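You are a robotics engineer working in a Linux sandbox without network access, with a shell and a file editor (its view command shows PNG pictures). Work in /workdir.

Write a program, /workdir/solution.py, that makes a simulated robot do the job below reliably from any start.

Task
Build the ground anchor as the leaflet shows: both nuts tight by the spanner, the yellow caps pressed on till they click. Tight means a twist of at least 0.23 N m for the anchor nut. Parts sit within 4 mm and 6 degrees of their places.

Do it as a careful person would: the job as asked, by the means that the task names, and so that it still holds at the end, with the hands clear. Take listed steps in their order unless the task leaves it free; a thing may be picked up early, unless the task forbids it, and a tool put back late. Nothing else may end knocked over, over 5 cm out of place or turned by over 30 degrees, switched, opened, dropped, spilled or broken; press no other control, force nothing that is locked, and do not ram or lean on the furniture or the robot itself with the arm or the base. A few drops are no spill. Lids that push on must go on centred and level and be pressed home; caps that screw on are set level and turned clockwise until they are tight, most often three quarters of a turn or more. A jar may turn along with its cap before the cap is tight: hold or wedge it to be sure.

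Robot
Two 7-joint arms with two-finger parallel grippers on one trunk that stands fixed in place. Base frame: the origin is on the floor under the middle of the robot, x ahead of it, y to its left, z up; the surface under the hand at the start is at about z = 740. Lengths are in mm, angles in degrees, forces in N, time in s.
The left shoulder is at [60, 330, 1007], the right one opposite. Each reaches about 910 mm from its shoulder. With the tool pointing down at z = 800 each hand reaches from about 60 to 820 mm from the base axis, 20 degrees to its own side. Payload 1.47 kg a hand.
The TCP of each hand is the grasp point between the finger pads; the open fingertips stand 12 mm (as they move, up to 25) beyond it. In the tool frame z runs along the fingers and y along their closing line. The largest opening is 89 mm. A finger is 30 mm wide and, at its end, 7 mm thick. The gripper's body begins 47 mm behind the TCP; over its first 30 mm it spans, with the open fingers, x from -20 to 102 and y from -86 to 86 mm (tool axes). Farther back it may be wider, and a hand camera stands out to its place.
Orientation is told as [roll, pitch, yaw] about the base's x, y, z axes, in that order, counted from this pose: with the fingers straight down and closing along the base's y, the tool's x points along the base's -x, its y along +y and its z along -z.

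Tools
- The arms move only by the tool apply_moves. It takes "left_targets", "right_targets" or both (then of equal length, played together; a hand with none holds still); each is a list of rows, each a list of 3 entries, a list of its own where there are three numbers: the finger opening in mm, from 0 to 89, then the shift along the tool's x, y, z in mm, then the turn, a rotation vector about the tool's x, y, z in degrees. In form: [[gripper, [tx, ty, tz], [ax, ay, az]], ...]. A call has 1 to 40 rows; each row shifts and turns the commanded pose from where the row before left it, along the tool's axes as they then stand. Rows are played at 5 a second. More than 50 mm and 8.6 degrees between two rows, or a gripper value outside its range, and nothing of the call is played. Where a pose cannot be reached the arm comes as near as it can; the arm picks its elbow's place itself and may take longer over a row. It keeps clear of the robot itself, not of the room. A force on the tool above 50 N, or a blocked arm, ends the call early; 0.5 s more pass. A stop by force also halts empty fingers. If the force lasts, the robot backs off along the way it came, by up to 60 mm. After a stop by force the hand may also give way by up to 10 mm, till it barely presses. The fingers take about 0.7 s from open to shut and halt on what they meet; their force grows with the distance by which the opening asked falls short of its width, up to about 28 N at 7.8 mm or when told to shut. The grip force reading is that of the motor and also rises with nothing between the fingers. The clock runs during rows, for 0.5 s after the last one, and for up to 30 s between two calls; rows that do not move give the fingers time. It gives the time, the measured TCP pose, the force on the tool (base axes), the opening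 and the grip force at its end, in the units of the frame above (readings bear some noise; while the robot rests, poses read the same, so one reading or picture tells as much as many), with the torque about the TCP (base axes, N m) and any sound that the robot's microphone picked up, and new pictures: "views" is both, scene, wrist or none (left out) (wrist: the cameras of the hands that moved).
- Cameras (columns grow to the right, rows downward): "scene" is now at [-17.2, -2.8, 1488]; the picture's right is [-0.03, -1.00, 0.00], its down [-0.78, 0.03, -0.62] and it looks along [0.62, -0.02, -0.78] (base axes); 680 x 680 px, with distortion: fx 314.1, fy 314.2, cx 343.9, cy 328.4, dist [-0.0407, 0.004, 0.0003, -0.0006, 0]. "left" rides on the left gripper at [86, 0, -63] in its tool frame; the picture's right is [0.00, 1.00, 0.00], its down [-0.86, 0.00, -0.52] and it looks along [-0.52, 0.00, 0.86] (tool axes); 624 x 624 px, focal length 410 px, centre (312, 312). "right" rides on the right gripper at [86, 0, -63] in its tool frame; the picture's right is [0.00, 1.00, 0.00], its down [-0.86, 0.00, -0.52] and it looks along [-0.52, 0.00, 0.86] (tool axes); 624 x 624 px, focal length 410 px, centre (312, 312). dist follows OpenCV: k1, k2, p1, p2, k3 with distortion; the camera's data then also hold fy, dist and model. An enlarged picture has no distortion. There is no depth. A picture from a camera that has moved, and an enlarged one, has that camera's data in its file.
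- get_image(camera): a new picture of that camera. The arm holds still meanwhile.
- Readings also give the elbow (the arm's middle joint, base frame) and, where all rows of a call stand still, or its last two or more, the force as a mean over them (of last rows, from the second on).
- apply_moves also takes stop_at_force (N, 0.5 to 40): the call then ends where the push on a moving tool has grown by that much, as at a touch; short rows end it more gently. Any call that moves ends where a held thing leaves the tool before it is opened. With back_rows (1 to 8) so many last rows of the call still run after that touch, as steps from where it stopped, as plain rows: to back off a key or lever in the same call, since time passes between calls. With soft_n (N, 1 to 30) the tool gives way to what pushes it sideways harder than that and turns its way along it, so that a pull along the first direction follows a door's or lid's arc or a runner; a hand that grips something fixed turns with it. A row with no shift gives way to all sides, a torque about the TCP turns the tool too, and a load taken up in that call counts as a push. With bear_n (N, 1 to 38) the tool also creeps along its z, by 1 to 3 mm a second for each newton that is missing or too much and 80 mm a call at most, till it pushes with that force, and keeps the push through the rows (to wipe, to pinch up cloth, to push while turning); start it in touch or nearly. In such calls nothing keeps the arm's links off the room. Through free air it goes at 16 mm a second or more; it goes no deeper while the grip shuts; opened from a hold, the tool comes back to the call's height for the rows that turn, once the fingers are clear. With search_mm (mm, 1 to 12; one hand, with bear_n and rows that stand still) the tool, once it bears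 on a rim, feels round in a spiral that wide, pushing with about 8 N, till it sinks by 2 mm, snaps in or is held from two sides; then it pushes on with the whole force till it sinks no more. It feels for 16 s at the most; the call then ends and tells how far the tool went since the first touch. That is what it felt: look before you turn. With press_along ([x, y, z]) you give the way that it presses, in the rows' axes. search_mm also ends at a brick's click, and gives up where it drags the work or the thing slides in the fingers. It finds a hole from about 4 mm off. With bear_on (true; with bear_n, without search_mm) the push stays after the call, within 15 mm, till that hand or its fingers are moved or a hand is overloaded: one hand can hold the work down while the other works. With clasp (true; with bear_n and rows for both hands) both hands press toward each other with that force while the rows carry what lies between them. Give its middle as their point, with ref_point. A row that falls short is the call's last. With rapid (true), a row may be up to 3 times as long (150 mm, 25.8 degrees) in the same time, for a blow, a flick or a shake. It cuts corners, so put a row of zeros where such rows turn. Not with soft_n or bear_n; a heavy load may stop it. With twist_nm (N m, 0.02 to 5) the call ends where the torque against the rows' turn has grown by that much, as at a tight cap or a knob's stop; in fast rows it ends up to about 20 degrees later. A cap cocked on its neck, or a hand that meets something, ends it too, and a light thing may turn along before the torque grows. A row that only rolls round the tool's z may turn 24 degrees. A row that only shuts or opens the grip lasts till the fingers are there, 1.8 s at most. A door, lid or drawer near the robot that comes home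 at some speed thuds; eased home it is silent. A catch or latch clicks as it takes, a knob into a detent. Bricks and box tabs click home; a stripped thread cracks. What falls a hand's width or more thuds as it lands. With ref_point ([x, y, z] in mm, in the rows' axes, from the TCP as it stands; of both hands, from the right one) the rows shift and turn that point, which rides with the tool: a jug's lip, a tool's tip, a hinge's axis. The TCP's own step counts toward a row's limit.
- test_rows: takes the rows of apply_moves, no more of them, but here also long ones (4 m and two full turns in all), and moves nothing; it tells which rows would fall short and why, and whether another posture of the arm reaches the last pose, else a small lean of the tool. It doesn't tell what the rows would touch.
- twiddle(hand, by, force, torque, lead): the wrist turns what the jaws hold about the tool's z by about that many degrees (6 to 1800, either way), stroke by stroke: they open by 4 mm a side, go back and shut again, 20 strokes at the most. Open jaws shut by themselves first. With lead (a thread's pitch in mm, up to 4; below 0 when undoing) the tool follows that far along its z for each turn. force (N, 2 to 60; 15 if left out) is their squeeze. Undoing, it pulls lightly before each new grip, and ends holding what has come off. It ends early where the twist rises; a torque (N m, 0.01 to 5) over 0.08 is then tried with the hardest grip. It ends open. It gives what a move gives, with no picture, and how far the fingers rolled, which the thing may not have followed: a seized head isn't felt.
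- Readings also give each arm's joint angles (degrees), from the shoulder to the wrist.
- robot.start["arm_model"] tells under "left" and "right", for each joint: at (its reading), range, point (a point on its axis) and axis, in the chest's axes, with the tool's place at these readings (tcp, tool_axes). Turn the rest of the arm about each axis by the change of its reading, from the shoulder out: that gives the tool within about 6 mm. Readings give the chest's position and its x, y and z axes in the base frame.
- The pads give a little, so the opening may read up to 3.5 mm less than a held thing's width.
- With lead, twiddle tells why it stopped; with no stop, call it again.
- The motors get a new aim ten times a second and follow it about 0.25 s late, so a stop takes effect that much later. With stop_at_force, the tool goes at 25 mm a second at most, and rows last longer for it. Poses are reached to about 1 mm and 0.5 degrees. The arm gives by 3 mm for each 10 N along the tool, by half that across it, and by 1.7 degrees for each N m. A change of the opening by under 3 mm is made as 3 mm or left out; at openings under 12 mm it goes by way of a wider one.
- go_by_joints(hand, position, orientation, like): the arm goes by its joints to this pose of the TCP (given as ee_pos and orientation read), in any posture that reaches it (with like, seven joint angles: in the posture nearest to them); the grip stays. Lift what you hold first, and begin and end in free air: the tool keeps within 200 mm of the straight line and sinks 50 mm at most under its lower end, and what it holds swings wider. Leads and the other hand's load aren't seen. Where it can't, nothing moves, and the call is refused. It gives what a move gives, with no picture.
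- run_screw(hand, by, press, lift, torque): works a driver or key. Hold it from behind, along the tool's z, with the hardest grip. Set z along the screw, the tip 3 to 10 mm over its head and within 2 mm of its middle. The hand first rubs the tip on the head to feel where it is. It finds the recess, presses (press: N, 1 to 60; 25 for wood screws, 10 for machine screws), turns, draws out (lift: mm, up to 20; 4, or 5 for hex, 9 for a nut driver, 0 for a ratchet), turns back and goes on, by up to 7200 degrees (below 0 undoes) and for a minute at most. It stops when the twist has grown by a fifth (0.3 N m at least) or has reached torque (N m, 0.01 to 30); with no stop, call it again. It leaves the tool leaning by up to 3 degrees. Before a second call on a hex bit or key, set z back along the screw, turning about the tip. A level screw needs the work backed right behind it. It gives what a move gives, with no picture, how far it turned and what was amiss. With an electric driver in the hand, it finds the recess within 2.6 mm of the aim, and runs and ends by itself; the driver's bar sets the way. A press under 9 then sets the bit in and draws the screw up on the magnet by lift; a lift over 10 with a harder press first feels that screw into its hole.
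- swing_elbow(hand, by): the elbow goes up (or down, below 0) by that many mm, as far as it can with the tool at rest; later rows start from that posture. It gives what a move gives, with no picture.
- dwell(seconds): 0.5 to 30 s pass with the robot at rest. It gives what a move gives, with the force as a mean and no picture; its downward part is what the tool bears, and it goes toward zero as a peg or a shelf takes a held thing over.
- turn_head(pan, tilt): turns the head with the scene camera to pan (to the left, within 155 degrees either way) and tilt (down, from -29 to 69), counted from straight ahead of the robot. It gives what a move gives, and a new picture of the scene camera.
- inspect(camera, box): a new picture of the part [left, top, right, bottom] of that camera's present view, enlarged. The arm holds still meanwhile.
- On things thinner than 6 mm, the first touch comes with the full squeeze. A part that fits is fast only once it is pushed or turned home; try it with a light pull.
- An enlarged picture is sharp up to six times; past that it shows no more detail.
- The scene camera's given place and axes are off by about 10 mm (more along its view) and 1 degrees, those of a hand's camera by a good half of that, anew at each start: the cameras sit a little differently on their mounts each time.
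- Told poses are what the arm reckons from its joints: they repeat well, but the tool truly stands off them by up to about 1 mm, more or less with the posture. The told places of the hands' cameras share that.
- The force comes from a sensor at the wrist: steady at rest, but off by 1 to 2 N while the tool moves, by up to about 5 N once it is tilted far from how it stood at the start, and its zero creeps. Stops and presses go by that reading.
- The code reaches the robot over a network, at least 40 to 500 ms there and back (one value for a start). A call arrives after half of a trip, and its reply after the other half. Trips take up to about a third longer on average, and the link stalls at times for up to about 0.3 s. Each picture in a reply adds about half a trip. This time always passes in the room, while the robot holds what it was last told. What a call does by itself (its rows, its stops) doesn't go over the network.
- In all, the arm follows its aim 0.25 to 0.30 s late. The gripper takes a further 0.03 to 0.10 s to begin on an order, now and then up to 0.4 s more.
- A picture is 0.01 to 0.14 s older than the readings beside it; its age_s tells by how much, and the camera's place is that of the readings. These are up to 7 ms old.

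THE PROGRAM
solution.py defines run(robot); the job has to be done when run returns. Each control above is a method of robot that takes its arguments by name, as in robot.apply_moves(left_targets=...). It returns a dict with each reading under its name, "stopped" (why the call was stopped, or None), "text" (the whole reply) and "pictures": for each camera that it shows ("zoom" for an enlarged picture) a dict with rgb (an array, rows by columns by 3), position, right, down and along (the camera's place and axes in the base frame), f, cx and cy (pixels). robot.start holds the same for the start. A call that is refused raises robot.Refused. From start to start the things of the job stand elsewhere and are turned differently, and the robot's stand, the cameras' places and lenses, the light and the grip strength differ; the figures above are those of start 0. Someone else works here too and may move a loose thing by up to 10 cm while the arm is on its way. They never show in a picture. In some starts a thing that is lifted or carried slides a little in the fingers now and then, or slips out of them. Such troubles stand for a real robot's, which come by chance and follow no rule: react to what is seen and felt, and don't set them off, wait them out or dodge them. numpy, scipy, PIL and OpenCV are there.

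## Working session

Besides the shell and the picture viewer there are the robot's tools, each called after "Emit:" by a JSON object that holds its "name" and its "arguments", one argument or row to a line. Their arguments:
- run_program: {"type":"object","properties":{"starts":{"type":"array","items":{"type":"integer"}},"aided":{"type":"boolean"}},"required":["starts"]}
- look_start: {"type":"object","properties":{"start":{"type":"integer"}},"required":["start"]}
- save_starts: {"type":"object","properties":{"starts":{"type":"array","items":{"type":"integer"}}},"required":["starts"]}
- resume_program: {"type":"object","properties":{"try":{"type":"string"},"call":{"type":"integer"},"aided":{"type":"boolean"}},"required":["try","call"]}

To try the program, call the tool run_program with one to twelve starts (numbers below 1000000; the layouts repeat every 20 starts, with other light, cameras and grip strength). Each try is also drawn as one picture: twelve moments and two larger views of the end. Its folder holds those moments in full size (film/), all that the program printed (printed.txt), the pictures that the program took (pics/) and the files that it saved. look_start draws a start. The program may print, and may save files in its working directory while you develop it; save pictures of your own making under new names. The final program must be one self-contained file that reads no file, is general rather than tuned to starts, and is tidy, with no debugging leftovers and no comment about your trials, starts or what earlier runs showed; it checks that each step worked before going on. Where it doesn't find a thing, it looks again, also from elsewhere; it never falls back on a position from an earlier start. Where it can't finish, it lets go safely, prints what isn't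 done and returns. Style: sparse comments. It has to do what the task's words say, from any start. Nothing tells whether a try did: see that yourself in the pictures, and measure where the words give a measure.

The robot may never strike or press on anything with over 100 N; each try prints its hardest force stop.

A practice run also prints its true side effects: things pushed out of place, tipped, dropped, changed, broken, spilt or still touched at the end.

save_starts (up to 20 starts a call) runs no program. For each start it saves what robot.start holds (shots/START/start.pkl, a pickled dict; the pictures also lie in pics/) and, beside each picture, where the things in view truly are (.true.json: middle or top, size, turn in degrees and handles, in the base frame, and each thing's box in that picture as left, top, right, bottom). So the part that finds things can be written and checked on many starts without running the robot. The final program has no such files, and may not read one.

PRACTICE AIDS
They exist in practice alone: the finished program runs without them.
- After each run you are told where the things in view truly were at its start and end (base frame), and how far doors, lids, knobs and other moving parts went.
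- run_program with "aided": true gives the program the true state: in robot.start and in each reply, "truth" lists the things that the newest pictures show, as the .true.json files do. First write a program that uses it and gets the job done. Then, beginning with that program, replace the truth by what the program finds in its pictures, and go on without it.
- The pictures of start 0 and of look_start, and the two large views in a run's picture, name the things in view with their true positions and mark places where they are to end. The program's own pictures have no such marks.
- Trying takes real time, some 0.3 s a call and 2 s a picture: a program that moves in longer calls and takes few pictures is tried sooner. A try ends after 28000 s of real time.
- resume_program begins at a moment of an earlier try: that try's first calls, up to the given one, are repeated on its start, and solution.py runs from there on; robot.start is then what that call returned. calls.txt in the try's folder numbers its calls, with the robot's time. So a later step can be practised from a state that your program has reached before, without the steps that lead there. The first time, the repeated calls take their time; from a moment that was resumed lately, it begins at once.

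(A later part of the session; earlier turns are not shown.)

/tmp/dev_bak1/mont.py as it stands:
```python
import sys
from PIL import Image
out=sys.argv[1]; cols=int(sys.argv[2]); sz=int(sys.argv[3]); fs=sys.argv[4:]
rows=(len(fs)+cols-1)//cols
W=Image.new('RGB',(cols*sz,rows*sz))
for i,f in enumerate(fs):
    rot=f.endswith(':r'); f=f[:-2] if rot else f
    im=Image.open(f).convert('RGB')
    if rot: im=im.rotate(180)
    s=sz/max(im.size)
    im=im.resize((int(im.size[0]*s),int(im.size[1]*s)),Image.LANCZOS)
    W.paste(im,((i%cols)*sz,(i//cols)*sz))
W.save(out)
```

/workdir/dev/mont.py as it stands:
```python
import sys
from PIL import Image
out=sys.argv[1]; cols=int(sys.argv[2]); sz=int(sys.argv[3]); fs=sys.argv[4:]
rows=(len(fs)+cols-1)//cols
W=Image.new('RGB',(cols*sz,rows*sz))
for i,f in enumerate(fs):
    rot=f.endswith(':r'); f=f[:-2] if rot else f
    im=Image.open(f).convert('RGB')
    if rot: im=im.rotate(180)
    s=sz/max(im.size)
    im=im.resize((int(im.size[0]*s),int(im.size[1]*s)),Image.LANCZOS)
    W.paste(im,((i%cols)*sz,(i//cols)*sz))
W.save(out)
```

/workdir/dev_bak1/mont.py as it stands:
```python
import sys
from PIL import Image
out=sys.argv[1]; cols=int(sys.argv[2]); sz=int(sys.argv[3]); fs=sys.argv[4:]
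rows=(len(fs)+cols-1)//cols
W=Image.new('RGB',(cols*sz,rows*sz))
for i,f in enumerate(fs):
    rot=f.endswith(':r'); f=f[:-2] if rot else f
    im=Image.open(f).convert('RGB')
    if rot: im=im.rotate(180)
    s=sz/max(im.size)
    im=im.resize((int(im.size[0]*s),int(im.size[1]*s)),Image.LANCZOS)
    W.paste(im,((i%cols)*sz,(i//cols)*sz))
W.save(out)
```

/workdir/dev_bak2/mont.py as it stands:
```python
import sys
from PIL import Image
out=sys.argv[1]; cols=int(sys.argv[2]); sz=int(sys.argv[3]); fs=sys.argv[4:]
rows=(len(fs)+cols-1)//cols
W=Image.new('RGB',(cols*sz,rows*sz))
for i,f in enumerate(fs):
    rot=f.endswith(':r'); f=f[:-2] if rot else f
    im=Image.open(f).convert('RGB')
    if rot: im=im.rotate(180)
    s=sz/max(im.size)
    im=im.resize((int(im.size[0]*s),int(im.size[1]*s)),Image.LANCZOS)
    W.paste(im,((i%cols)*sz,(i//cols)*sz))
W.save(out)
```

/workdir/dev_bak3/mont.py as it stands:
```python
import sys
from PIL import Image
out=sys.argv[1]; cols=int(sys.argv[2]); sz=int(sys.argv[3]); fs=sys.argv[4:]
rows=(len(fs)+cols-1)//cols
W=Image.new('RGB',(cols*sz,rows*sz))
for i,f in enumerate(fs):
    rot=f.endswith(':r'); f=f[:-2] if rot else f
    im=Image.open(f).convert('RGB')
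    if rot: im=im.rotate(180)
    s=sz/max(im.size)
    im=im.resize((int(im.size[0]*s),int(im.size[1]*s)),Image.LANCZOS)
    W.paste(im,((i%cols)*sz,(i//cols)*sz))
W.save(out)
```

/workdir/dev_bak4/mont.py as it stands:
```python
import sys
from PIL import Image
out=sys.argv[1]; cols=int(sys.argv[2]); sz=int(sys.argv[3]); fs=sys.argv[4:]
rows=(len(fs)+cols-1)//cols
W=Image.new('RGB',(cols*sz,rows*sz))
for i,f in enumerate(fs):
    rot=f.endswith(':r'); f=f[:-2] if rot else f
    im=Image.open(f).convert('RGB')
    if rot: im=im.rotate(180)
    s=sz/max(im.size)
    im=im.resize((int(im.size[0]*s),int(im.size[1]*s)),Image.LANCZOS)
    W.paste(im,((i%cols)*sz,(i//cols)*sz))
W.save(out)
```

```bash
cd /workdir/runs/031_start40; sed -n 586,604p log.txt | cut -c1-200; sed -n 639,656p log.txt | cut -c1-200; python3 ../../dev/mont.py /tmp/m.png 3 480 v188.png v192.png v193.png v197.png v207.png v222.png
```

```text
  MAKESHIFT cap [-58.61 -132.43 -39.93 | 0.9 0.2 y168.0] t179 w 26.0 tool [-57.09 -143.27 -11.79 | 25.4 3.8 y94.6] pitch 69 call 599
  #600 t1632.0 r apply p[386.7 -129.5 1021.7] o[0.0 22.1 -90.0] F[-0.6 -0.7 0.1] T[0.05 -0.07 -0.03] w88.7/0.0 E[-16 -350 1294] J[17 -26 3 136 25 64 -80] hardest press of base, trunk or arm so far: 94
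  #602 t1638.7 r apply p[357.8 -100.9 839.4] o[1.9 -25.6 94.3] F[-0.8 -0.7 -0.5] T[0.09 -0.09 -0.06] w35.9/0.1 E[59 -304 1304] J[-1 -9 30 152 51 38 73] hardest press of base, trunk or arm so far: 94 N
  #603 t1642.8 r apply p[353.7 -73.1 780.8] o[1.9 -25.7 93.8] F[-0.8 -0.3 -0.6] T[0.04 -0.1 -0.06] w35.9/0.0 E[131 -298 1294] J[3 6 33 150 58 23 68] hardest press of base, trunk or arm so far: 94 N st
  #604 t1644.6 r apply p[353.6 -73.3 780.8] o[1.9 -25.6 93.8] F[-0.7 -0.5 -0.6] T[0.07 -0.08 -0.06] w25.6/27.1 E[131 -298 1294] J[3 6 33 150 58 23 68] hardest press of base, trunk or arm so far: 94 N 
  #605 t1646.3 r apply p[353.4 -73.3 800.7] o[1.9 -25.6 93.8] F[-0.7 -0.5 -0.4] T[0.06 -0.07 -0.05] w25.6/27.5 E[107 -299 1299] J[2 1 33 151 56 27 71] hardest press of base, trunk or arm so far: 94 N 
  #606 t1649.3 r apply p[353.3 -72.9 891.1] o[1.8 -25.6 93.8] F[-0.8 -0.5 -0.4] T[0.06 -0.09 -0.07] w25.6/28.0 E[18 -301 1300] J[-2 -17 33 148 48 46 82] hardest press of base, trunk or arm so far: 94 
  #607 t1656.2 r apply p[296.5 -124.5 913.4] o[0.0 69.3 -90.1] F[-1.6 -0.2 -1.5] T[0.17 -0.09 -0.22] w25.3/27.3 E[-6 -353 1296] J[10 -24 -11 169 75 69 -143] hardest press of base, trunk or arm so far:
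  #608 t1657.8 r apply p[296.6 -125.5 803.4] o[0.0 69.3 -90.2] F[-1.5 -0.2 -0.5] T[0.03 -0.08 -0.21] w25.3/27.4 E[157 -320 1288] J[12 9 -12 163 88 71 -171] hardest press of base, trunk or arm so far: 
  #609 t1662.8 r apply p[297.0 -125.4 773.9] o[-0.1 69.4 -90.3] F[-1.1 -0.9 0.0] T[0.06 -0.06 -0.15] w25.3/28.3 E[116 -41 1053] J[89 77 -69 164 128 139 -158] hardest press of base, trunk or arm so far
  #610 t1664.5 r apply p[297.0 -125.3 773.9] o[-0.1 69.4 -90.2] F[-1.1 -0.3 -0.7] T[0.06 -0.06 -0.15] w39.1/0.1 E[116 -41 1053] J[89 77 -69 164 128 139 -158] hardest press of base, trunk or arm so far
  #611 t1666.0 r apply p[296.6 -153.8 784.8] o[0.1 69.3 -90.1] F[-1.3 -0.5 -1.1] T[0.12 -0.07 -0.18] w39.1/0.0 E[143 -45 1028] J[84 83 -73 163 121 146 -162] hardest press of base, trunk or arm so far:
  #612 t1673.8 r apply p[308.9 -177.2 963.1] o[0.0 0.0 103.7] F[-0.3 -0.5 -0.3] T[0.04 -0.02 -0.01] w88.7/0.1 E[33 -39 949] J[102 109 -137 140 64 134 37] hardest press of base, trunk or arm so far: 94
  #613 t1679.2 r go_by p[309.2 -177.4 962.7] o[-0.2 0.0 103.6] F[-0.3 -0.7 0.1] T[0.06 -0.02 0.0] w88.7/0.0 E[-109 -259 1241] J[-13 -46 37 148 27 73 83] hardest press of base, trunk or arm so far: 94 
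  #615 t1683.9 r apply p[354.8 -56.6 963.7] o[0.0 -0.2 -136.5] F[-0.6 -0.8 -0.1] T[0.09 -0.06 0.0] w88.7/0.1 E[25 -307 1302] J[8 -15 32 130 9 63 -8] hardest press of base, trunk or arm so far: 94 N st
  #616 t1685.5 r go_by p[354.7 -56.9 963.7] o[0.1 -0.2 -136.5] F[-0.4 -0.7 -0.1] T[0.07 -0.03 0.0] w88.7/0.0 E[52 -339 1304] J[44 -12 -1 131 0 62 0] hardest press of base, trunk or arm so far: 94 N st
  #618 t1690.1 r apply p[227.7 -76.8 963.9] o[0.0 0.0 -16.3] F[-0.6 -0.2 -0.2] T[0.0 -0.06 -0.01] w88.7/0.1 E[17 -441 1280] J[66 -34 -8 147 -5 66 -103] hardest press of base, trunk or arm so far: 94 N
  #620 t1693.8 r apply p[302.1 -100.5 1020.9] o[-0.1 22.1 -76.5] F[-0.4 -0.8 -0.4] T[0.09 -0.03 -0.04] w88.7/0.1 E[-14 -448 1270] J[52 -37 -17 144 11 64 -71] hardest press of base, trunk or arm so far
  HUNT v189 [-114, -174, -27] 125 0.83 [-63, -218, -34] t2 ; 0.81 [-115, -155, -32] t178
  MAKESHIFT cap [-113.69 -154.77 -39.58 | 0.7 -1.5 y-68.4] t178 w 26.0 tool [-101.57 -159.25 -12.22 | 10.2 28.8 y161.3] pitch 62 call 652
  #653 t1787.2 r apply p[386.2 -129.9 1020.8] o[0.0 21.9 -90.0] F[-0.4 -0.4 0.0] T[0.01 -0.04 -0.02] w88.7/0.0 E[3 -398 1291] J[40 -27 -17 137 14 60 -72] hardest press of base, trunk or arm so far: 94
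  #655 t1792.8 r apply p[339.5 -99.2 836.0] o[-0.4 -30.5 161.1] F[-0.2 -1.1 -1.4] T[0.15 0.09 -0.09] w35.5/0.1 E[139 -286 1291] J[32 8 -5 132 25 65 30] hardest press of base, trunk or arm so far: 94 N
  #656 t1796.9 r apply p[309.1 -88.2 780.9] o[-0.4 -30.5 161.1] F[0.3 -1.0 -1.3] T[0.14 0.15 -0.07] w35.5/0.1 E[154 -269 1283] J[34 12 -2 138 30 55 28] hardest press of base, trunk or arm so far: 94 N
  #657 t1799.0 r apply p[308.8 -88.2 780.9] o[-0.4 -30.5 161.1] F[-0.1 -0.8 -1.0] T[0.13 0.07 -0.09] w25.3/27.9 E[154 -269 1283] J[34 12 -2 138 30 55 28] hardest press of base, trunk or arm so far: 94
  #658 t1800.6 r apply p[308.5 -88.9 800.4] o[-0.4 -30.5 161.1] F[-0.3 -1.4 -1.3] T[0.19 0.08 -0.12] w25.3/28.4 E[142 -278 1288] J[34 9 -3 138 28 58 30] hardest press of base, trunk or arm so far: 94 
  #659 t1803.7 r apply p[308.8 -89.0 890.8] o[-0.4 -30.5 161.1] F[-0.3 -1.3 -1.3] T[0.18 0.07 -0.11] w25.3/28.1 E[95 -311 1302] J[33 -2 -3 134 24 71 37] hardest press of base, trunk or arm so far: 94 
  #660 t1809.4 r apply p[296.7 -213.9 916.1] o[-0.5 62.5 -90.7] F[-0.8 -0.6 -0.9] T[0.1 -0.05 -0.11] w25.3/27.9 E[-72 -471 1234] J[34 -45 -57 168 30 57 -119] hardest press of base, trunk or arm so far
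  #661 t1811.0 r apply p[296.9 -214.4 806.5] o[0.6 62.5 -89.5] F[-0.7 -0.5 -0.2] T[0.01 -0.05 -0.09] w25.3/27.9 E[57 -502 1250] J[71 -33 -97 166 39 42 -146] hardest press of base, trunk or arm so far:
  #662 t1814.2 r apply p[296.4 -213.7 776.1] o[0.6 62.6 -89.4] F[-0.8 -0.3 0.3] T[0.07 -0.06 -0.13] w25.3/28.0 E[85 -529 1227] J[83 -38 -110 165 37 36 -149] hardest press of base, trunk or arm so far:
  #663 t1815.9 r apply p[296.5 -213.7 776.2] o[-0.4 62.5 -90.4] F[-0.9 -0.5 -0.6] T[0.08 -0.07 -0.12] w39.1/0.1 E[86 -528 1228] J[83 -38 -110 165 37 36 -148] hardest press of base, trunk or arm so far
  #664 t1817.3 r apply p[296.7 -240.7 789.3] o[-0.5 62.4 -90.4] F[-1.0 -0.6 -0.3] T[0.04 -0.06 -0.13] w39.1/0.1 E[66 -508 1245] J[76 -33 -107 164 34 44 -147] hardest press of base, trunk or arm so far
  #665 t1825.4 r apply p[290.9 -266.6 963.7] o[0.1 0.2 90.1] F[0.5 -0.7 -0.1] T[0.07 0.11 -0.01] w88.7/0.1 E[-134 -226 1208] J[-22 -56 29 155 24 79 80] hardest press of base, trunk or arm so far: 94 N
  #666 t1826.7 r go_by p[290.8 -266.5 963.1] o[0.2 0.1 89.9] F[0.1 -0.2 0.2] T[0.03 0.04 0.0] w88.7/0.0 E[-132 -317 1234] J[0 -50 13 156 10 74 95] hardest press of base, trunk or arm so far: 94 N stop
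  #668 t1831.4 r apply p[364.5 -160.3 964.1] o[0.1 0.1 -149.7] F[0.4 -1.0 0.2] T[0.12 0.09 -0.01] w88.7/0.0 E[-1 -361 1297] J[28 -23 1 140 0 63 -1] hardest press of base, trunk or arm so far: 94 N sto
  #670 t1835.8 r apply p[234.7 -150.3 963.8] o[0.3 -0.1 -29.8] F[0.5 -0.8 0.3] T[0.09 0.1 0.0] w88.7/0.0 E[-24 -490 1244] J[59 -47 -11 155 -8 72 -96] hardest press of base, trunk or arm so far: 94 N s
  #672 t1839.5 r apply p[303.0 -190.2 1021.2] o[0.1 22.0 -89.5] F[0.1 -0.8 -0.2] T[0.07 0.04 0.0] w88.7/0.0 E[-79 -470 1230] J[40 -51 -20 151 5 69 -66] hardest press of base, trunk or arm so far: 94 N
  HUNT v204 [-113, -263, -27] 125 0.84 [-62, -218, -34] t0 ; 0.79 [-115, -243, -32] t177
```

View /tmp/m.png

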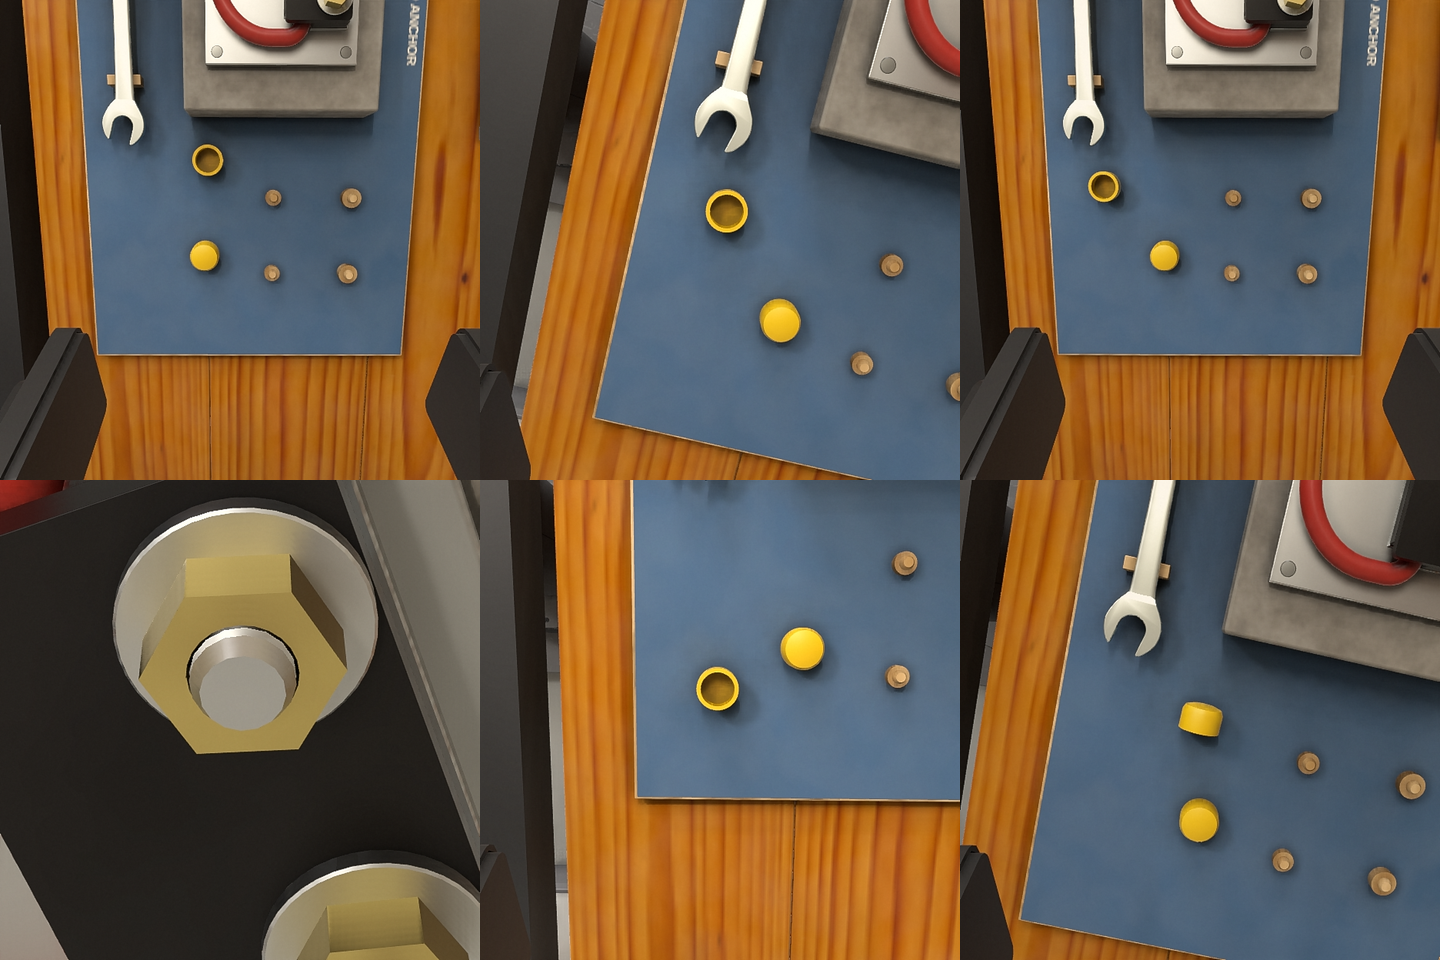

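```bash
cd /workdir/runs/031_start40; sed -n 114,244p log.txt | grep -v -E "w88\.|HUNT" | sed -E 's/ E\[[^]]*\] J\[[^]]*\]//' | cut -c1-190 | head -56;  sed -n 274,290p log.txt | sed -E 's/ E\[[^]]*\] J\[[^]]*\]//' | cut -c1-190; cd ../031_start54;  grep -B5 -A3 -E "above|overload" log.txt | sed -E 's/ E\[[^]]*\] J\[[^]]*\]//' | cut -c1-330 | head -30
```

```text
    v43 washer [448.48 44.76 817.17 | 0.8 1.0 y-0.1] sup 0.21 col True tool [5.79 -6.97 -76.06 | 0.0 1.4 y40.1]
  SEE washer None
  MAKESHIFT washer [41.50 -108.34 -38.70 | -0.0 0.0 y-175.6] t0 w 26.0 tool [41.28 -115.64 -16.44 | 0.3 -0.0 y-91.6] pitch 0 call 131
  #134 t278.8 r apply p[452.0 -45.8 841.4] o[-0.1 0.2 -91.7] F[0.2 0.6 -0.5] T[-0.09 0.04 0.0] w35.5/0.0
  #135 t282.9 r apply p[451.3 -44.8 776.5] o[0.0 0.2 -91.7] F[0.6 0.6 -0.5] T[-0.1 0.1 0.0] w35.5/0.0
  #136 t284.7 r apply p[451.7 -44.8 778.0] o[0.0 0.2 -91.7] F[-0.3 0.1 3.0] T[-0.12 -0.02 0.0] w0.0/22.0
  #137 t286.4 r apply p[451.6 -45.0 776.7] o[0.0 0.2 -91.7] F[0.4 0.4 -0.4] T[-0.06 0.05 0.0] w35.9/0.0
  #138 t288.6 r apply p[451.1 -45.3 841.5] o[0.0 0.2 -91.7] F[0.5 0.8 -0.6] T[-0.13 0.06 -0.01] w35.9/0.0
  MAKESHIFT washer [36.00 -108.62 -38.70 | -0.0 0.0 y92.7] t0 w 26.0 tool [35.15 -115.59 -16.24 | -0.2 -0.5 y84.9] pitch 0 call 146
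  #149 t323.8 r apply p[444.8 -45.6 841.8] o[-0.6 0.3 85.0] F[0.4 0.7 -0.8] T[-0.11 0.05 -0.01] w35.9/0.1
  #150 t327.8 r apply p[446.1 -45.7 776.7] o[-0.6 0.3 85.0] F[0.4 0.7 -0.7] T[-0.12 0.05 0.0] w35.9/0.1
  #151 t330.1 r apply p[446.0 -45.1 778.2] o[-0.4 -0.2 85.0] F[-0.6 0.8 2.7] T[-0.13 0.11 -0.01] w0.0/21.8
  #152 t331.9 r apply p[446.2 -45.1 777.2] o[-0.4 -0.2 85.0] F[0.6 1.0 -0.7] T[-0.15 0.09 -0.01] w35.9/0.0
  #153 t334.2 r apply p[445.7 -45.7 842.1] o[-0.5 -0.2 85.0] F[0.6 0.8 -1.0] T[-0.12 0.09 -0.01] w35.9/0.2
  MAKESHIFT washer [40.49 -108.16 -38.70 | 0.0 -0.0 y6.7] t0 w 26.0 tool [39.79 -118.42 -16.42 | -0.3 0.0 y86.1] pitch 0 call 162
  #165 t367.4 r apply p[449.9 -48.0 841.8] o[0.0 0.1 86.1] F[0.6 0.8 -0.6] T[-0.12 0.08 -0.01] w35.1/0.1
  #166 t371.5 r apply p[450.8 -48.1 776.3] o[-0.1 0.7 86.1] F[0.2 0.6 -0.7] T[-0.11 0.02 0.0] w35.1/0.1
  #167 t373.4 r apply p[451.3 -47.8 778.2] o[-0.1 0.5 86.2] F[-0.5 0.4 2.8] T[-0.03 0.09 0.01] w0.0/22.2
  #168 t375.2 r apply p[450.8 -47.9 777.3] o[-0.2 0.5 86.2] F[-0.5 0.9 1.7] T[-0.12 0.0 0.0] w35.9/0.0
  #169 t377.5 r apply p[450.2 -47.7 841.8] o[-0.1 0.5 86.2] F[0.1 0.5 -0.8] T[-0.09 0.01 -0.02] w35.9/0.1
  MAKESHIFT washer [47.62 -107.73 -38.70 | -0.0 0.0 y124.6] t0 w 26.0 tool [47.42 -113.53 -16.33 | -0.4 -0.2 y-91.3] pitch -0 call 177
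  #180 t405.0 r apply p[457.7 -43.1 840.9] o[0.1 -0.6 -91.3] F[0.8 0.7 -0.9] T[-0.12 0.11 -0.01] w35.5/0.2
  #181 t409.1 r apply p[458.7 -43.9 776.9] o[0.1 -0.6 -91.4] F[0.4 0.9 -0.8] T[-0.14 0.05 -0.01] w35.5/0.2
  #182 t411.0 r apply p[458.8 -43.5 778.2] o[0.2 -0.4 -91.4] F[0.8 0.7 2.2] T[-0.03 0.07 -0.01] w0.0/21.9
  #183 t412.8 r apply p[458.3 -43.4 776.7] o[0.2 -0.4 -91.4] F[0.6 0.7 -0.9] T[-0.12 0.08 -0.01] w35.9/0.1
  #184 t415.1 r apply p[458.2 -42.9 841.6] o[0.2 -0.4 -91.4] F[0.3 0.4 -0.9] T[-0.08 0.03 -0.01] w35.9/0.0
  MAKESHIFT washer [47.43 -107.98 -38.70 | 0.0 -0.0 y58.3] t0 w 26.0 tool [47.67 -114.66 -16.42 | -0.2 -0.1 y92.4] pitch 0 call 193
  #196 t451.9 r apply p[457.7 -43.7 841.4] o[-0.1 0.3 92.4] F[0.6 0.7 -0.7] T[-0.11 0.07 0.0] w35.5/0.1
  #197 t456.0 r apply p[458.3 -45.1 776.3] o[-0.1 0.2 92.3] F[0.3 0.5 -0.4] T[-0.09 0.04 -0.01] w35.5/0.1
  #198 t457.8 r apply p[457.9 -44.3 778.1] o[0.0 0.2 92.3] F[0.4 0.1 0.4] T[-0.05 0.06 0.0] w0.0/22.1 stopped in row 4 (right hand): the held thing left the tool
  #199 t459.7 r apply p[457.9 -44.3 778.2] o[-0.1 0.2 92.3] F[0.5 0.3 -0.2] T[-0.07 0.07 0.0] w35.9/0.1
  #200 t461.9 r apply p[457.3 -44.5 843.0] o[-0.1 0.2 92.3] F[0.4 0.5 -0.4] T[-0.09 0.06 -0.02] w35.9/0.1
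  MAKESHIFT washer [54.70 -108.62 -38.70 | 0.0 -0.0 y-90.7] t0 w 26.0 tool [54.52 -114.67 -16.15 | -0.7 0.5 y86.7] pitch 1 call 209
  #212 t494.7 r apply p[466.3 -43.6 841.6] o[0.2 0.8 86.8] F[0.5 0.2 -0.3] T[-0.05 0.07 0.0] w35.5/0.0
  #213 t498.8 r apply p[465.0 -44.3 777.3] o[0.2 0.8 86.8] F[-0.2 0.4 -0.2] T[-0.08 -0.03 0.0] w35.5/0.2
  #214 t500.7 r apply p[465.2 -44.4 778.3] o[0.1 0.7 86.8] F[-0.1 1.0 2.4] T[-0.06 0.09 0.01] w0.0/21.6
  #215 t502.3 r apply p[465.4 -44.3 777.4] o[0.1 0.7 86.8] F[0.2 0.7 -0.4] T[-0.11 0.03 0.0] w35.9/0.0
  #216 t504.6 r apply p[466.3 -43.9 842.0] o[0.5 0.7 86.7] F[0.3 0.4 -0.3] T[-0.08 0.04 -0.01] w35.9/0.0
  MAKESHIFT washer [54.29 -108.59 -38.70 | -0.0 -0.0 y-145.5] t0 w 26.0 tool [54.63 -115.82 -16.44 | -0.2 -0.0 y92.8] pitch 0 call 225
  #228 t537.3 r apply p[465.3 -45.6 841.4] o[0.1 0.1 92.7] F[0.2 0.5 -0.7] T[-0.09 0.04 0.0] w35.5/0.0
  #229 t541.4 r apply p[465.5 -45.8 776.3] o[0.1 0.1 92.8] F[0.0 0.2 -0.3] T[-0.04 0.01 0.0] w35.5/0.1
  #230 t542.8 r apply p[465.5 -45.9 778.2] o[0.1 0.1 92.8] F[-0.1 -0.1 0.3] T[-0.03 0.01 0.0] w0.0/22.4 stopped in row 3 (right hand): the held thing left the tool
  #231 t544.6 r apply p[465.5 -45.9 778.2] o[0.1 0.1 92.8] F[0.1 0.0 -0.6] T[-0.02 0.02 0.0] w35.9/0.0
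  #232 t546.9 r apply p[466.1 -45.8 843.1] o[0.1 0.1 92.8] F[0.4 0.1 -0.3] T[-0.04 0.07 0.0] w35.9/0.1
  MAKESHIFT washer [48.08 -108.20 -38.70 | 0.0 0.0 y11.5] t0 w 26.0 tool [49.17 -116.73 -16.01 | -1.5 0.1 y-83.4] pitch -2 call 242
  #245 t578.4 r apply p[459.7 -44.8 841.9] o[-0.2 -1.4 -83.6] F[0.1 0.4 0.1] T[-0.08 0.01 0.01] w35.5/0.0
  #246 t582.6 r apply p[460.0 -46.9 776.7] o[-0.2 -1.4 -83.6] F[0.1 0.2 -0.3] T[-0.05 0.02 0.0] w35.5/0.1
  #247 t584.4 r apply p[459.6 -46.2 778.4] o[-0.1 -1.2 -83.5] F[-0.8 0.7 3.2] T[0.03 0.01 0.01] w0.0/21.7
  #248 t586.3 r apply p[459.8 -46.3 776.3] o[-0.3 -1.6 -83.5] F[0.0 0.3 -0.2] T[-0.06 0.0 0.0] w35.9/0.1
  #249 t588.5 r apply p[459.6 -44.7 841.7] o[-0.3 -1.6 -83.5] F[-0.1 0.0 -0.7] T[-0.03 -0.02 0.0] w35.9/0.0
  MAKESHIFT washer [23.17 -111.45 -38.70 | -0.0 0.0 y159.2] t0 w 26.0 tool [23.44 -116.30 -16.04 | -1.4 0.2 y-88.1] pitch -1 call 258
  #261 t621.9 r apply p[434.5 -44.6 841.8] o[-0.2 -1.6 -88.1] F[0.0 0.1 -0.3] T[-0.03 0.01 0.01] w35.9/0.0
  #262 t626.0 r apply p[434.6 -46.2 777.4] o[-0.2 -1.6 -88.1] F[-0.2 0.1 -0.3] T[-0.03 -0.03 0.0] w35.9/0.1
  #263 t627.8 r apply p[434.5 -46.0 778.4] o[-0.1 -1.5 -88.1] F[-0.8 0.4 1.9] T[0.02 -0.04 0.01] w0.0/21.9
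  #264 t629.7 r apply p[434.1 -46.2 777.3] o[-0.1 -1.5 -88.1] F[0.0 -0.2 -0.6] T[0.0 -0.01 0.0] w35.9/0.1
  #265 t631.9 r apply p[434.6 -44.9 842.1] o[-0.1 -1.5 -88.1] F[0.0 0.4 -0.7] T[-0.09 0.01 0.0] w35.9/0.1
  MAKESHIFT washer [21.88 -111.25 -38.70 | -0.0 0.0 y-20.5] t0 w 26.0 tool [23.61 -120.98 -16.49 | 0.0 -0.0 y100.2] pitch -0 call 311
  #312 t763.5 r apply p[386.5 -130.0 1021.4] o[0.1 22.2 -90.0] F[-0.2 -0.3 -0.3] T[0.02 -0.03 -0.01] w88.7/0.0
  #314 t770.6 r apply p[433.5 -50.5 841.3] o[0.1 0.0 100.2] F[0.5 -0.2 -0.3] T[0.0 0.08 0.0] w35.5/0.1
  #315 t774.6 r apply p[434.2 -51.3 776.6] o[0.1 0.0 100.2] F[0.2 -0.2 -0.5] T[0.01 0.04 0.0] w35.5/0.0
  #316 t776.3 r apply p[433.9 -51.4 777.1] o[0.1 0.0 100.2] F[-0.5 -0.7 0.9] T[-0.02 0.07 0.01] w23.9/28.2
  #317 t778.0 r apply p[434.7 -50.9 796.5] o[0.1 0.0 100.2] F[-0.1 0.0 -0.8] T[-0.02 -0.02 -0.01] w23.9/27.7
  #318 t781.0 r apply p[434.8 -50.8 887.4] o[0.1 0.0 100.2] F[0.2 -0.4 -0.5] T[0.02 0.03 -0.01] w23.9/28.3
  #319 t786.7 r apply p[296.5 -183.9 915.9] o[-0.1 0.0 -90.4] F[-0.1 -0.4 -0.5] T[0.03 -0.01 0.0] w23.9/27.9
  #320 t788.3 r apply p[296.8 -184.2 806.1] o[0.0 0.1 -89.9] F[-0.1 -0.4 -0.4] T[0.03 0.0 0.01] w23.9/28.0
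  #321 t791.3 r apply p[296.9 -183.6 777.0] o[0.0 0.1 -89.9] F[-0.2 -0.5 0.4] T[0.02 -0.02 0.0] w23.9/27.7 stopped in row 12 (right hand): touch
  #322 t793.0 r apply p[297.0 -183.7 777.0] o[0.0 0.1 -89.9] F[0.1 -0.4 -0.3] T[0.03 0.03 0.01] w37.6/0.1
  #323 t794.5 r apply p[296.4 -184.0 807.2] o[0.0 0.1 -89.9] F[0.0 -0.2 -0.6] T[0.0 0.0 -0.01] w37.6/0.1
  #324 t800.7 r apply p[290.2 -267.8 963.9] o[-0.1 0.2 90.0] F[0.1 -0.2 -0.2] T[0.0 0.03 0.0] w88.7/0.0
  #325 t802.0 r go_by p[290.1 -268.1 964.0] o[-0.1 0.1 90.0] F[0.0 -0.1 -0.6] T[-0.02 0.0 0.0] w88.7/0.1
  #327 t806.6 r apply p[364.2 -161.2 963.9] o[0.3 0.1 -150.2] F[0.0 -0.6 -0.4] T[0.06 0.0 0.0] w88.7/0.0
  #329 t811.3 r apply p[234.8 -151.5 964.4] o[-0.1 -0.2 -30.1] F[0.0 0.0 -0.6] T[-0.02 0.01 -0.01] w88.7/0.0
  #331 t814.9 r apply p[302.2 -191.6 1020.8] o[-0.2 22.1 -89.9] F[-0.5 -0.3 -0.6] T[0.03 -0.08 -0.04] w88.7/0.1
```

```bash
cd /workdir/runs/031_start54;  grep -B5 -A2 -E "stopped in row [0-9]+ \((left|right) hand\): [^t]|stopped in row [0-9]+ \((left|right) hand\): the [^h]" log.txt | sed -E 's/ E\[[^]]*\] J\[[^]]*\]//' | cut -c1-330 | head -30; grep -c . log.txt; grep -E "^the |^!|STEP|MAKES" log.txt | cut -c1-160; cd ../031_start43; grep -E "^the |^!|STEP|MAKES" log.txt | cut -c1-160
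```

```text
  HUNT v44 [25, -39, -27] 125 0.81 [34, -108, -41] t4 ; 0.64 [17, -37, 30] t100 ; 0.63 [34, -41, 9] t100
  MAKESHIFT washer [34.16 -107.89 -38.70 | -0.0 -0.0 y7.4] t0 w 26.0 tool [34.78 -116.79 -16.43 | 0.3 0.0 y-86.0] pitch 0 call 130
  #131 t280.2 r apply p[374.7 -140.0 1006.2] o[-0.3 22.3 -90.1] F[0.5 0.1 -0.1] T[0.0 0.06 0.02] w88.8/0.1
  #133 t283.7 r apply p[446.0 -47.0 840.8] o[-0.1 0.1 -85.9] F[0.1 0.5 -0.1] T[-0.08 0.01 0.0] w35.1/0.1
  #134 t287.8 r apply p[446.3 -46.3 776.8] o[-0.1 0.2 -86.0] F[0.1 0.3 -0.1] T[-0.03 0.01 0.01] w35.1/0.0
  #135 t289.1 r apply p[445.9 -46.0 778.4] o[-0.3 0.2 -85.9] F[0.0 -0.1 0.3] T[-0.02 -0.03 0.0] w0.0/20.1 stops so far: 1, the hardest at 50 N stopped in row 3 (right hand): the force on the tool passed its limit at 50 N (the readings are from after the stop)
  #136 t290.9 r apply p[445.9 -45.8 778.5] o[-0.2 0.2 -85.9] F[-0.1 0.2 0.4] T[-0.02 -0.01 0.0] w36.0/0.0 stops so far: 1, the hardest at 50 N
  #137 t293.2 r apply p[445.7 -46.2 843.1] o[-0.2 0.2 -85.9] F[0.2 0.2 0.0] T[-0.04 0.02 0.0] w36.0/0.1 stops so far: 1, the hardest at 50 N
--
  HUNT v54 [43, -108, -27] 125 0.86 [37, -108, -41] t177 ; 0.63 [19, -63, 10] t92 ; 0.63 [-35, -63, 9] t92
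  MAKESHIFT washer [36.75 -108.37 -38.70 | -0.0 -0.0 y31.3] t0 w 26.0 tool [36.63 -113.85 -16.49 | -0.1 -0.0 y88.7] pitch 0 call 161
  #162 t364.1 r apply p[374.5 -139.5 1005.8] o[-0.1 22.1 -90.0] F[0.7 0.2 0.0] T[-0.03 0.1 0.04] w88.8/0.1 stops so far: 1, the hardest at 50 N
  #164 t371.5 r apply p[447.5 -44.0 841.5] o[0.1 0.1 88.9] F[0.4 0.1 0.0] T[-0.02 0.04 0.01] w35.6/0.2 stops so far: 1, the hardest at 50 N
  #165 t375.5 r apply p[448.0 -43.7 777.0] o[0.1 0.1 89.0] F[0.1 0.3 0.0] T[-0.04 0.01 0.01] w35.6/0.1 stops so far: 1, the hardest at 50 N
  #166 t376.8 r apply p[448.1 -43.4 778.4] o[0.2 0.1 89.0] F[-0.4 -0.8 4.3] T[-0.05 0.03 0.01] w0.0/22.1 stops so far: 2, the hardest at 66 N stopped in row 3 (right hand): the force on the tool passed its limit at 66 N (the readings are from after the stop)
  #167 t378.5 r apply p[448.4 -43.4 777.4] o[0.1 0.1 89.0] F[0.0 0.5 0.1] T[-0.07 -0.01 0.0] w36.0/0.1 stops so far: 2, the hardest at 66 N
  #168 t380.7 r apply p[448.3 -43.3 842.5] o[0.1 0.0 89.0] F[0.2 -0.1 0.2] T[0.01 0.03 0.0] w36.0/0.0 stops so far: 2, the hardest at 66 N
592
! plan [3, 5, 6, 9, 10]
STEP 0.0 the ring laid in its groove call 22 t 40.0 real 29 cpu 4
STEP 1.0 the clamp put on call 42 t 92.6 real 77 cpu 5
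STEP 2.0 the left washer put on call 82 t 172.6 real 152 cpu 10
STEP 3.0 the right washer put on call 100 t 202.9 real 186 cpu 11
! dropped washer [ 24. -40.  88.]
the right washer put on: the washer slipped out (forced)
STEP 3.1 the right washer put on call 111 t 224.2 real 207 cpu 12
  MAKESHIFT washer [34.16 -107.89 -38.70 | -0.0 -0.0 y7.4] t0 w 26.0 tool [34.78 -116.79 -16.43 | 0.3 0.0 y-86.0] pitch 0 call 130
  MAKESHIFT washer [43.62 -107.66 -38.94 | -1.1 7.1 y103.0] t7 w 26.0 tool [44.19 -115.18 -16.13 | -0.7 0.4 y-85.8] pitch -0 call 145
  MAKESHIFT washer [36.75 -108.37 -38.70 | -0.0 -0.0 y31.3] t0 w 26.0 tool [36.63 -113.85 -16.49 | -0.1 -0.0 y88.7] pitch 0 call 161
  MAKESHIFT washer [37.64 -107.69 -38.70 | 0.0 -0.0 y32.9] t0 w 26.0 tool [38.22 -116.32 -16.29 | -0.2 -0.4 y94.9] pitch 0 call 178
STEP 4.0 the left nut run down call 215 t 489.5 real 470 cpu 46
STEP 5.0 the right nut run down call 241 t 672.1 real 759 cpu 47
! dropped nut [ 21. -22.  76.]
the right nut run down: the nut slipped out (forced)
STEP 5.1 the right nut run down call 251 t 690.6 real 774 cpu 48
  MAKESHIFT nut [26.36 -72.05 1.50 | 0.0 0.0 y-152.1] t0 w 17.0 tool [25.46 -80.69 19.55 | -1.7 -1.5 y87.8] pitch 2 call 267
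STEP 6.0 the left nut tightened call 314 t 140.0 real 1130 cpu 61
! dropped spanner [-74.   5.  88.]
the left nut tightened: the spanner slipped out (forced)
STEP 6.1 the left nut tightened call 324 t 996.4 real 1152 cpu 66
  MAKESHIFT spanner [-43.87 -60.16 15.33 | -0.6 -24.7 y-43.4] t25 w 13.5 tool [-96.64 -11.67 12.38 | 2.4 -23.7 y137.2] pitch -3 call 335
STEP 7.0 the right nut tightened call 385 t 1128.0 real 1295 cpu 85
STEP 8.0 the spanner put back call 409 t 1158.2 real 1345 cpu 85
STEP 9.0 the left cap pressed on call 418 t 973.4 real 1359 cpu 86
! dropped cap [ 18. -18.  89.]
the left cap pressed on: the cap slipped out (forced)
STEP 9.1 the left cap pressed on call 428 t 1194.6 real 1372 cpu 86
  MAKESHIFT cap [-76.86 -99.35 -29.93 | 80.0 -35.4 y-152.1] t93 w 26.0 tool [-76.78 -104.13 -11.59 | -5.5 9.3 y-113.2] pitch 70 call 445
STEP 10.0 the right cap pressed on call 495 t 1340.3 real 1508 cpu 99
! dropped cap [ 34. -40.  81.]
the right cap pressed on: the cap slipped out (forced)
STEP 10.1 the right cap pressed on call 511 t 1376.9 real 1539 cpu 105
  MAKESHIFT cap [26.47 -52.51 14.97 | 0.0 0.0 y-108.3] t0 w 26.0 tool [26.44 -55.77 31.95 | -22.0 -8.9 y106.0] pitch 24 call 535
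! plan [2, 4, 8, 9, 10]
STEP 0.0 the ring laid in its groove call 22 t 44.1 real 31 cpu 4
STEP 1.0 the clamp put on call 40 t 90.1 real 73 cpu 5
the clamp put on: the clamp slipped out of the fingers
STEP 1.1 the clamp put on call 50 t 110.9 real 91 cpu 6
the clamp put on: the clamp is not seen in the fingers
STEP 1.2 the clamp put on call 113 t 241.7 real 220 cpu 21
STEP 2.0 the left washer put on call 198 t 419.6 real 369 cpu 38
! dropped washer [ 34. -34.  88.]
the left washer put on: the washer slipped out (forced)
STEP 2.1 the left washer put on call 209 t 442.4 real 388 cpu 39
STEP 3.0 the right washer put on call 279 t 625.0 real 531 cpu 60
  MAKESHIFT washer [-34.36 -178.05 -30.24 | 29.5 63.2 y179.1] t70 w 26.0 tool [-29.29 -184.02 -11.53 | 11.3 -1.8 y158.9] pitch 67 call 287
  MAKESHIFT washer [-34.31 -178.24 -30.06 | 28.4 61.1 y-171.5] t67 w 26.0 tool [-22.59 -183.71 -12.35 | 15.4 33.0 y-25.7] pitch -20 call 308
  MAKESHIFT washer [-34.21 -178.39 -29.72 | 27.0 60.7 y143.4] t66 w 26.0 tool [-26.01 -184.91 -12.36 | -4.6 5.1 y132.7] pitch 62 call 330
  MAKESHIFT washer [-34.06 -178.17 -29.75 | 27.8 58.5 y-16.2] t65 w 26.0 tool [-23.82 -180.60 -9.77 | 10.5 11.1 y-172.1] pitch 46 call 351
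  MAKESHIFT washer [-117.54 -167.92 -30.06 | 0.0 -89.3 y-118.8] t89 w 26.0 tool [-99.92 -167.43 -11.87 | 2.5 14.4 y-173.0] pitch 70 call 389
STEP 4.0 the left nut run down call 428 t 1057.4 real 921 cpu 123
! dropped nut [ 13. -63.  88.]
the left nut run down: the nut slipped out (forced)
STEP 4.1 the left nut run down call 438 t 1080.9 real 939 cpu 124
  MAKESHIFT nut [7.83 -109.03 -33.20 | -0.0 -0.0 y-27.1] t0 w 17.0 tool [7.92 -115.18 -16.38 | 0.1 -0.0 y90.9] pitch -0 call 455
the left nut run down: the nut slipped out of the fingers
STEP 4.2 the left nut run down call 464 t 1157.3 real 1008 cpu 131
STEP 5.0 the right nut run down call 505 t 1373.6 real 1297 cpu 137
STEP 6.0 the left nut tightened call 541 t 383.7 real 1557 cpu 143
STEP 7.0 the right nut tightened call 572 t 1638.9 real 1632 cpu 149
STEP 8.0 the spanner put back call 597 t 1675.0 real 1696 cpu 149
! dropped spanner [-99. -23.  88.]
the spanner put back: the spanner slipped out (forced)
STEP 8.1 the spanner put back call 599 t 1679.2 real 1703 cpu 149
  MAKESHIFT spanner [-47.99 -71.30 13.31 | 0.7 -25.2 y-45.1] t25 w 13.5 tool [-98.40 -21.56 10.59 | 0.9 -24.9 y135.0] pitch -0 call 612
STEP 9.0 the left cap pressed on call 646 t 1583.2 real 1825 cpu 177
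! dropped cap [  2. -68.  87.]
the left cap pressed on: the cap slipped out (forced)
STEP 9.1 the left cap pressed on call 656 t 1832.6 real 1840 cpu 178
  MAKESHIFT cap [-13.67 -135.37 -39.31 | -0.3 -0.2 y-109.5] t180 w 26.0 tool [-15.32 -145.60 -12.32 | 26.8 -4.3 y81.5] pitch 67 call 672
STEP 10.0 the right cap pressed on call 722 t 1998.3 real 1999 cpu 197
  MAKESHIFT cap [-88.08 -242.17 -29.31 | -87.4 18.2 y-1.6] t89 w 26.0 tool [-85.97 -236.35 -12.45 | -21.8 6.1 y-107.0] pitch 67 call 738
! dropped cap [ -5. -85.  89.]
the right cap pressed on: the cap slipped out (forced)
STEP 10.1 the right cap pressed on call 767 t 2126.3 real 2101 cpu 217
```

```bash
cd /workdir/runs/031_start43; grep -n -E "STEP|HUNT|SEE|MAKES|^the " log.txt | sed -n 1,52p | cut -c1-200
```

```text
5:STEP 0.0 the ring laid in its groove call 22 t 44.1 real 31 cpu 4
29:  SEE ring [0.25 0.43 -0.14 | 0.6 -0.2 y0.6]
30:STEP 1.0 the clamp put on call 40 t 90.1 real 73 cpu 5
41:the clamp put on: the clamp slipped out of the fingers
43:STEP 1.1 the clamp put on call 50 t 110.9 real 91 cpu 6
51:  SEE clamp None
57:  HUNT v22 [-80, 174, -27] 125 0.84 [-86, 181, -35] t0 ; 0.56 [-9, 72, 19] t78 ; 0.55 [-37, 59, 25] t99
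74:  SEE ring [0.31 0.22 0.49 | 0.5 -0.4 y0.4]
81:  SEE clamp None
87:  HUNT v32 [-85, 181, -27] 125 0.86 [-85, 181, -35] t1 ; 0.58 [-69, 57, 16] t90 ; 0.54 [-17, 73, 25] t77
98:the clamp put on: the clamp is not seen in the fingers
107:STEP 1.2 the clamp put on call 113 t 241.7 real 220 cpu 21
115:  SEE clamp None
121:  HUNT v44 [-85, 181, -27] 125 0.83 [-90, 184, -35] t1 ; 0.58 [46, 58, 29] t123 ; 0.54 [-213, 81, -22] t109
138:  SEE ring [0.09 0.77 0.05 | 0.7 0.1 y0.3]
145:  SEE clamp None
151:  HUNT v54 [-91, 184, -27] 125 0.86 [-90, 184, -35] t1 ; 0.55 [-22, 60, 24] t100 ; 0.54 [-219, 271, -28] t109
172:  SEE clamp [0.08 -0.28 -0.08 | -0.0 -0.0 y-0.1]
175:STEP 2.0 the left washer put on call 198 t 419.6 real 369 cpu 38
189:the left washer put on: the washer slipped out (forced)
191:STEP 2.1 the left washer put on call 209 t 442.4 real 388 cpu 39
205:  SEE washer None
210:  HUNT v79 [34, -34, -27] 125 0.62 [10, 60, 18] t97 ; 0.61 [0, 61, 17] t96 ; 0.60 [21, 61, 12] t82
216:  HUNT v83 [10, 60, 18] 28 0.62 [20, 42, 29] t106 ; 0.57 [35, 61, 10] t82 ; 0.57 [-24, 62, 10] t98
222:  HUNT v87 [0, 61, 17] 28 0.61 [30, 42, 30] t75 ; 0.61 [19, 41, 28] t105 ; 0.59 [28, 61, 10] t83
228:  HUNT v91 [21, 61, 12] 28 0.60 [22, 42, 29] t73 ; 0.59 [56, 45, 19] t81 ; 0.58 [34, 61, 10] t99
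233:  HUNT v95 [0, -205, -27] 125 0.84 [69, -235, -32] t178 ; 0.76 [-35, -178, -30] t113
253:  SEE washer [0.27 -0.14 0.16 | 0.1 -0.0 y0.0]
254:STEP 3.0 the right washer put on call 279 t 625.0 real 531 cpu 60
259:  HUNT v104 [0, -205, -27] 125 0.77 [-36, -177, -31] t70 ; 0.59 [67, -74, 13] t64 ; 0.57 [71, -78, 4] t118
260:  MAKESHIFT washer [-34.36 -178.05 -30.24 | 29.5 63.2 y179.1] t70 w 26.0 tool [-29.29 -184.02 -11.53 | 11.3 -1.8 y158.9] pitch 67 call 287
269:  HUNT v109 [-36, -177, -27] 125 0.69 [-35, -178, -30] t67 ; 0.65 [-134, -53, -26] t72 ; 0.65 [-120, -50, -27] t105
274:  HUNT v113 [-35, -178, -30] 28 0.76 [-36, -178, -31] t67
275:  MAKESHIFT washer [-34.31 -178.24 -30.06 | 28.4 61.1 y-171.5] t67 w 26.0 tool [-22.59 -183.71 -12.35 | 15.4 33.0 y-25.7] pitch -20 call 308
285:  HUNT v118 [-36, -178, -27] 125 0.68 [-35, -178, -29] t64 ; 0.64 [-134, -60, -26] t72 ; 0.64 [-119, -50, -23] t102
290:  HUNT v122 [-35, -178, -29] 28 0.74 [-35, -178, -30] t114
291:  MAKESHIFT washer [-34.21 -178.39 -29.72 | 27.0 60.7 y143.4] t66 w 26.0 tool [-26.01 -184.91 -12.36 | -4.6 5.1 y132.7] pitch 62 call 330
300:  HUNT v127 [-35, -178, -27] 125 0.68 [-35, -178, -29] t64 ; 0.67 [-118, -49, -23] t103 ; 0.64 [-136, -58, -32] t108
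305:  HUNT v131 [-35, -178, -29] 28 0.73 [-35, -178, -30] t115
306:  MAKESHIFT washer [-34.06 -178.17 -29.75 | 27.8 58.5 y-16.2] t65 w 26.0 tool [-23.82 -180.60 -9.77 | 10.5 11.1 y-172.1] pitch 46 call 351
324:  HUNT v136 [-115, -174, -27] 125 0.69 [-38, -66, 9] t99 ; 0.68 [-116, -168, -30] t90 ; 0.67 [-236, -48, -24] t69
329:  HUNT v140 [-38, -66, 9] 28 0.61 [-10, -59, 15] t104 ; 0.60 [-25, -59, 15] t103 ; 0.59 [0, -60, 11] t103
334:  HUNT v144 [-116, -168, -30] 28 0.71 [-116, -168, -30] t89 ; 0.49 [-116, -172, -19] t91
335:  MAKESHIFT washer [-117.54 -167.92 -30.06 | 0.0 -89.3 y-118.8] t89 w 26.0 tool [-99.92 -167.43 -11.87 | 2.5 14.4 y-173.0] pitch 70 call 389
354:  HUNT v149 [-124, -269, -27] 125 0.83 [-125, -270, -41] t177 ; 0.60 [-246, -142, -37] t103 ; 0.59 [-246, -152, -37] t77
374:  SEE washer [0.86 -0.01 0.63 | 0.1 -0.3 y-0.0]
375:STEP 4.0 the left nut run down call 428 t 1057.4 real 921 cpu 123
389:the left nut run down: the nut slipped out (forced)
391:STEP 4.1 the left nut run down call 438 t 1080.9 real 939 cpu 124
402:  SEE nut None
408:  HUNT v164 [12, -63, -27] 125 0.78 [8, -109, -37] t176 ; 0.77 [-1, -164, -32] t5 ; 0.63 [69, -164, -37] t6
409:  MAKESHIFT nut [7.83 -109.03 -33.20 | -0.0 -0.0 y-27.1] t0 w 17.0 tool [7.92 -115.18 -16.38 | 0.1 -0.0 y90.9] pitch -0 call 455
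```

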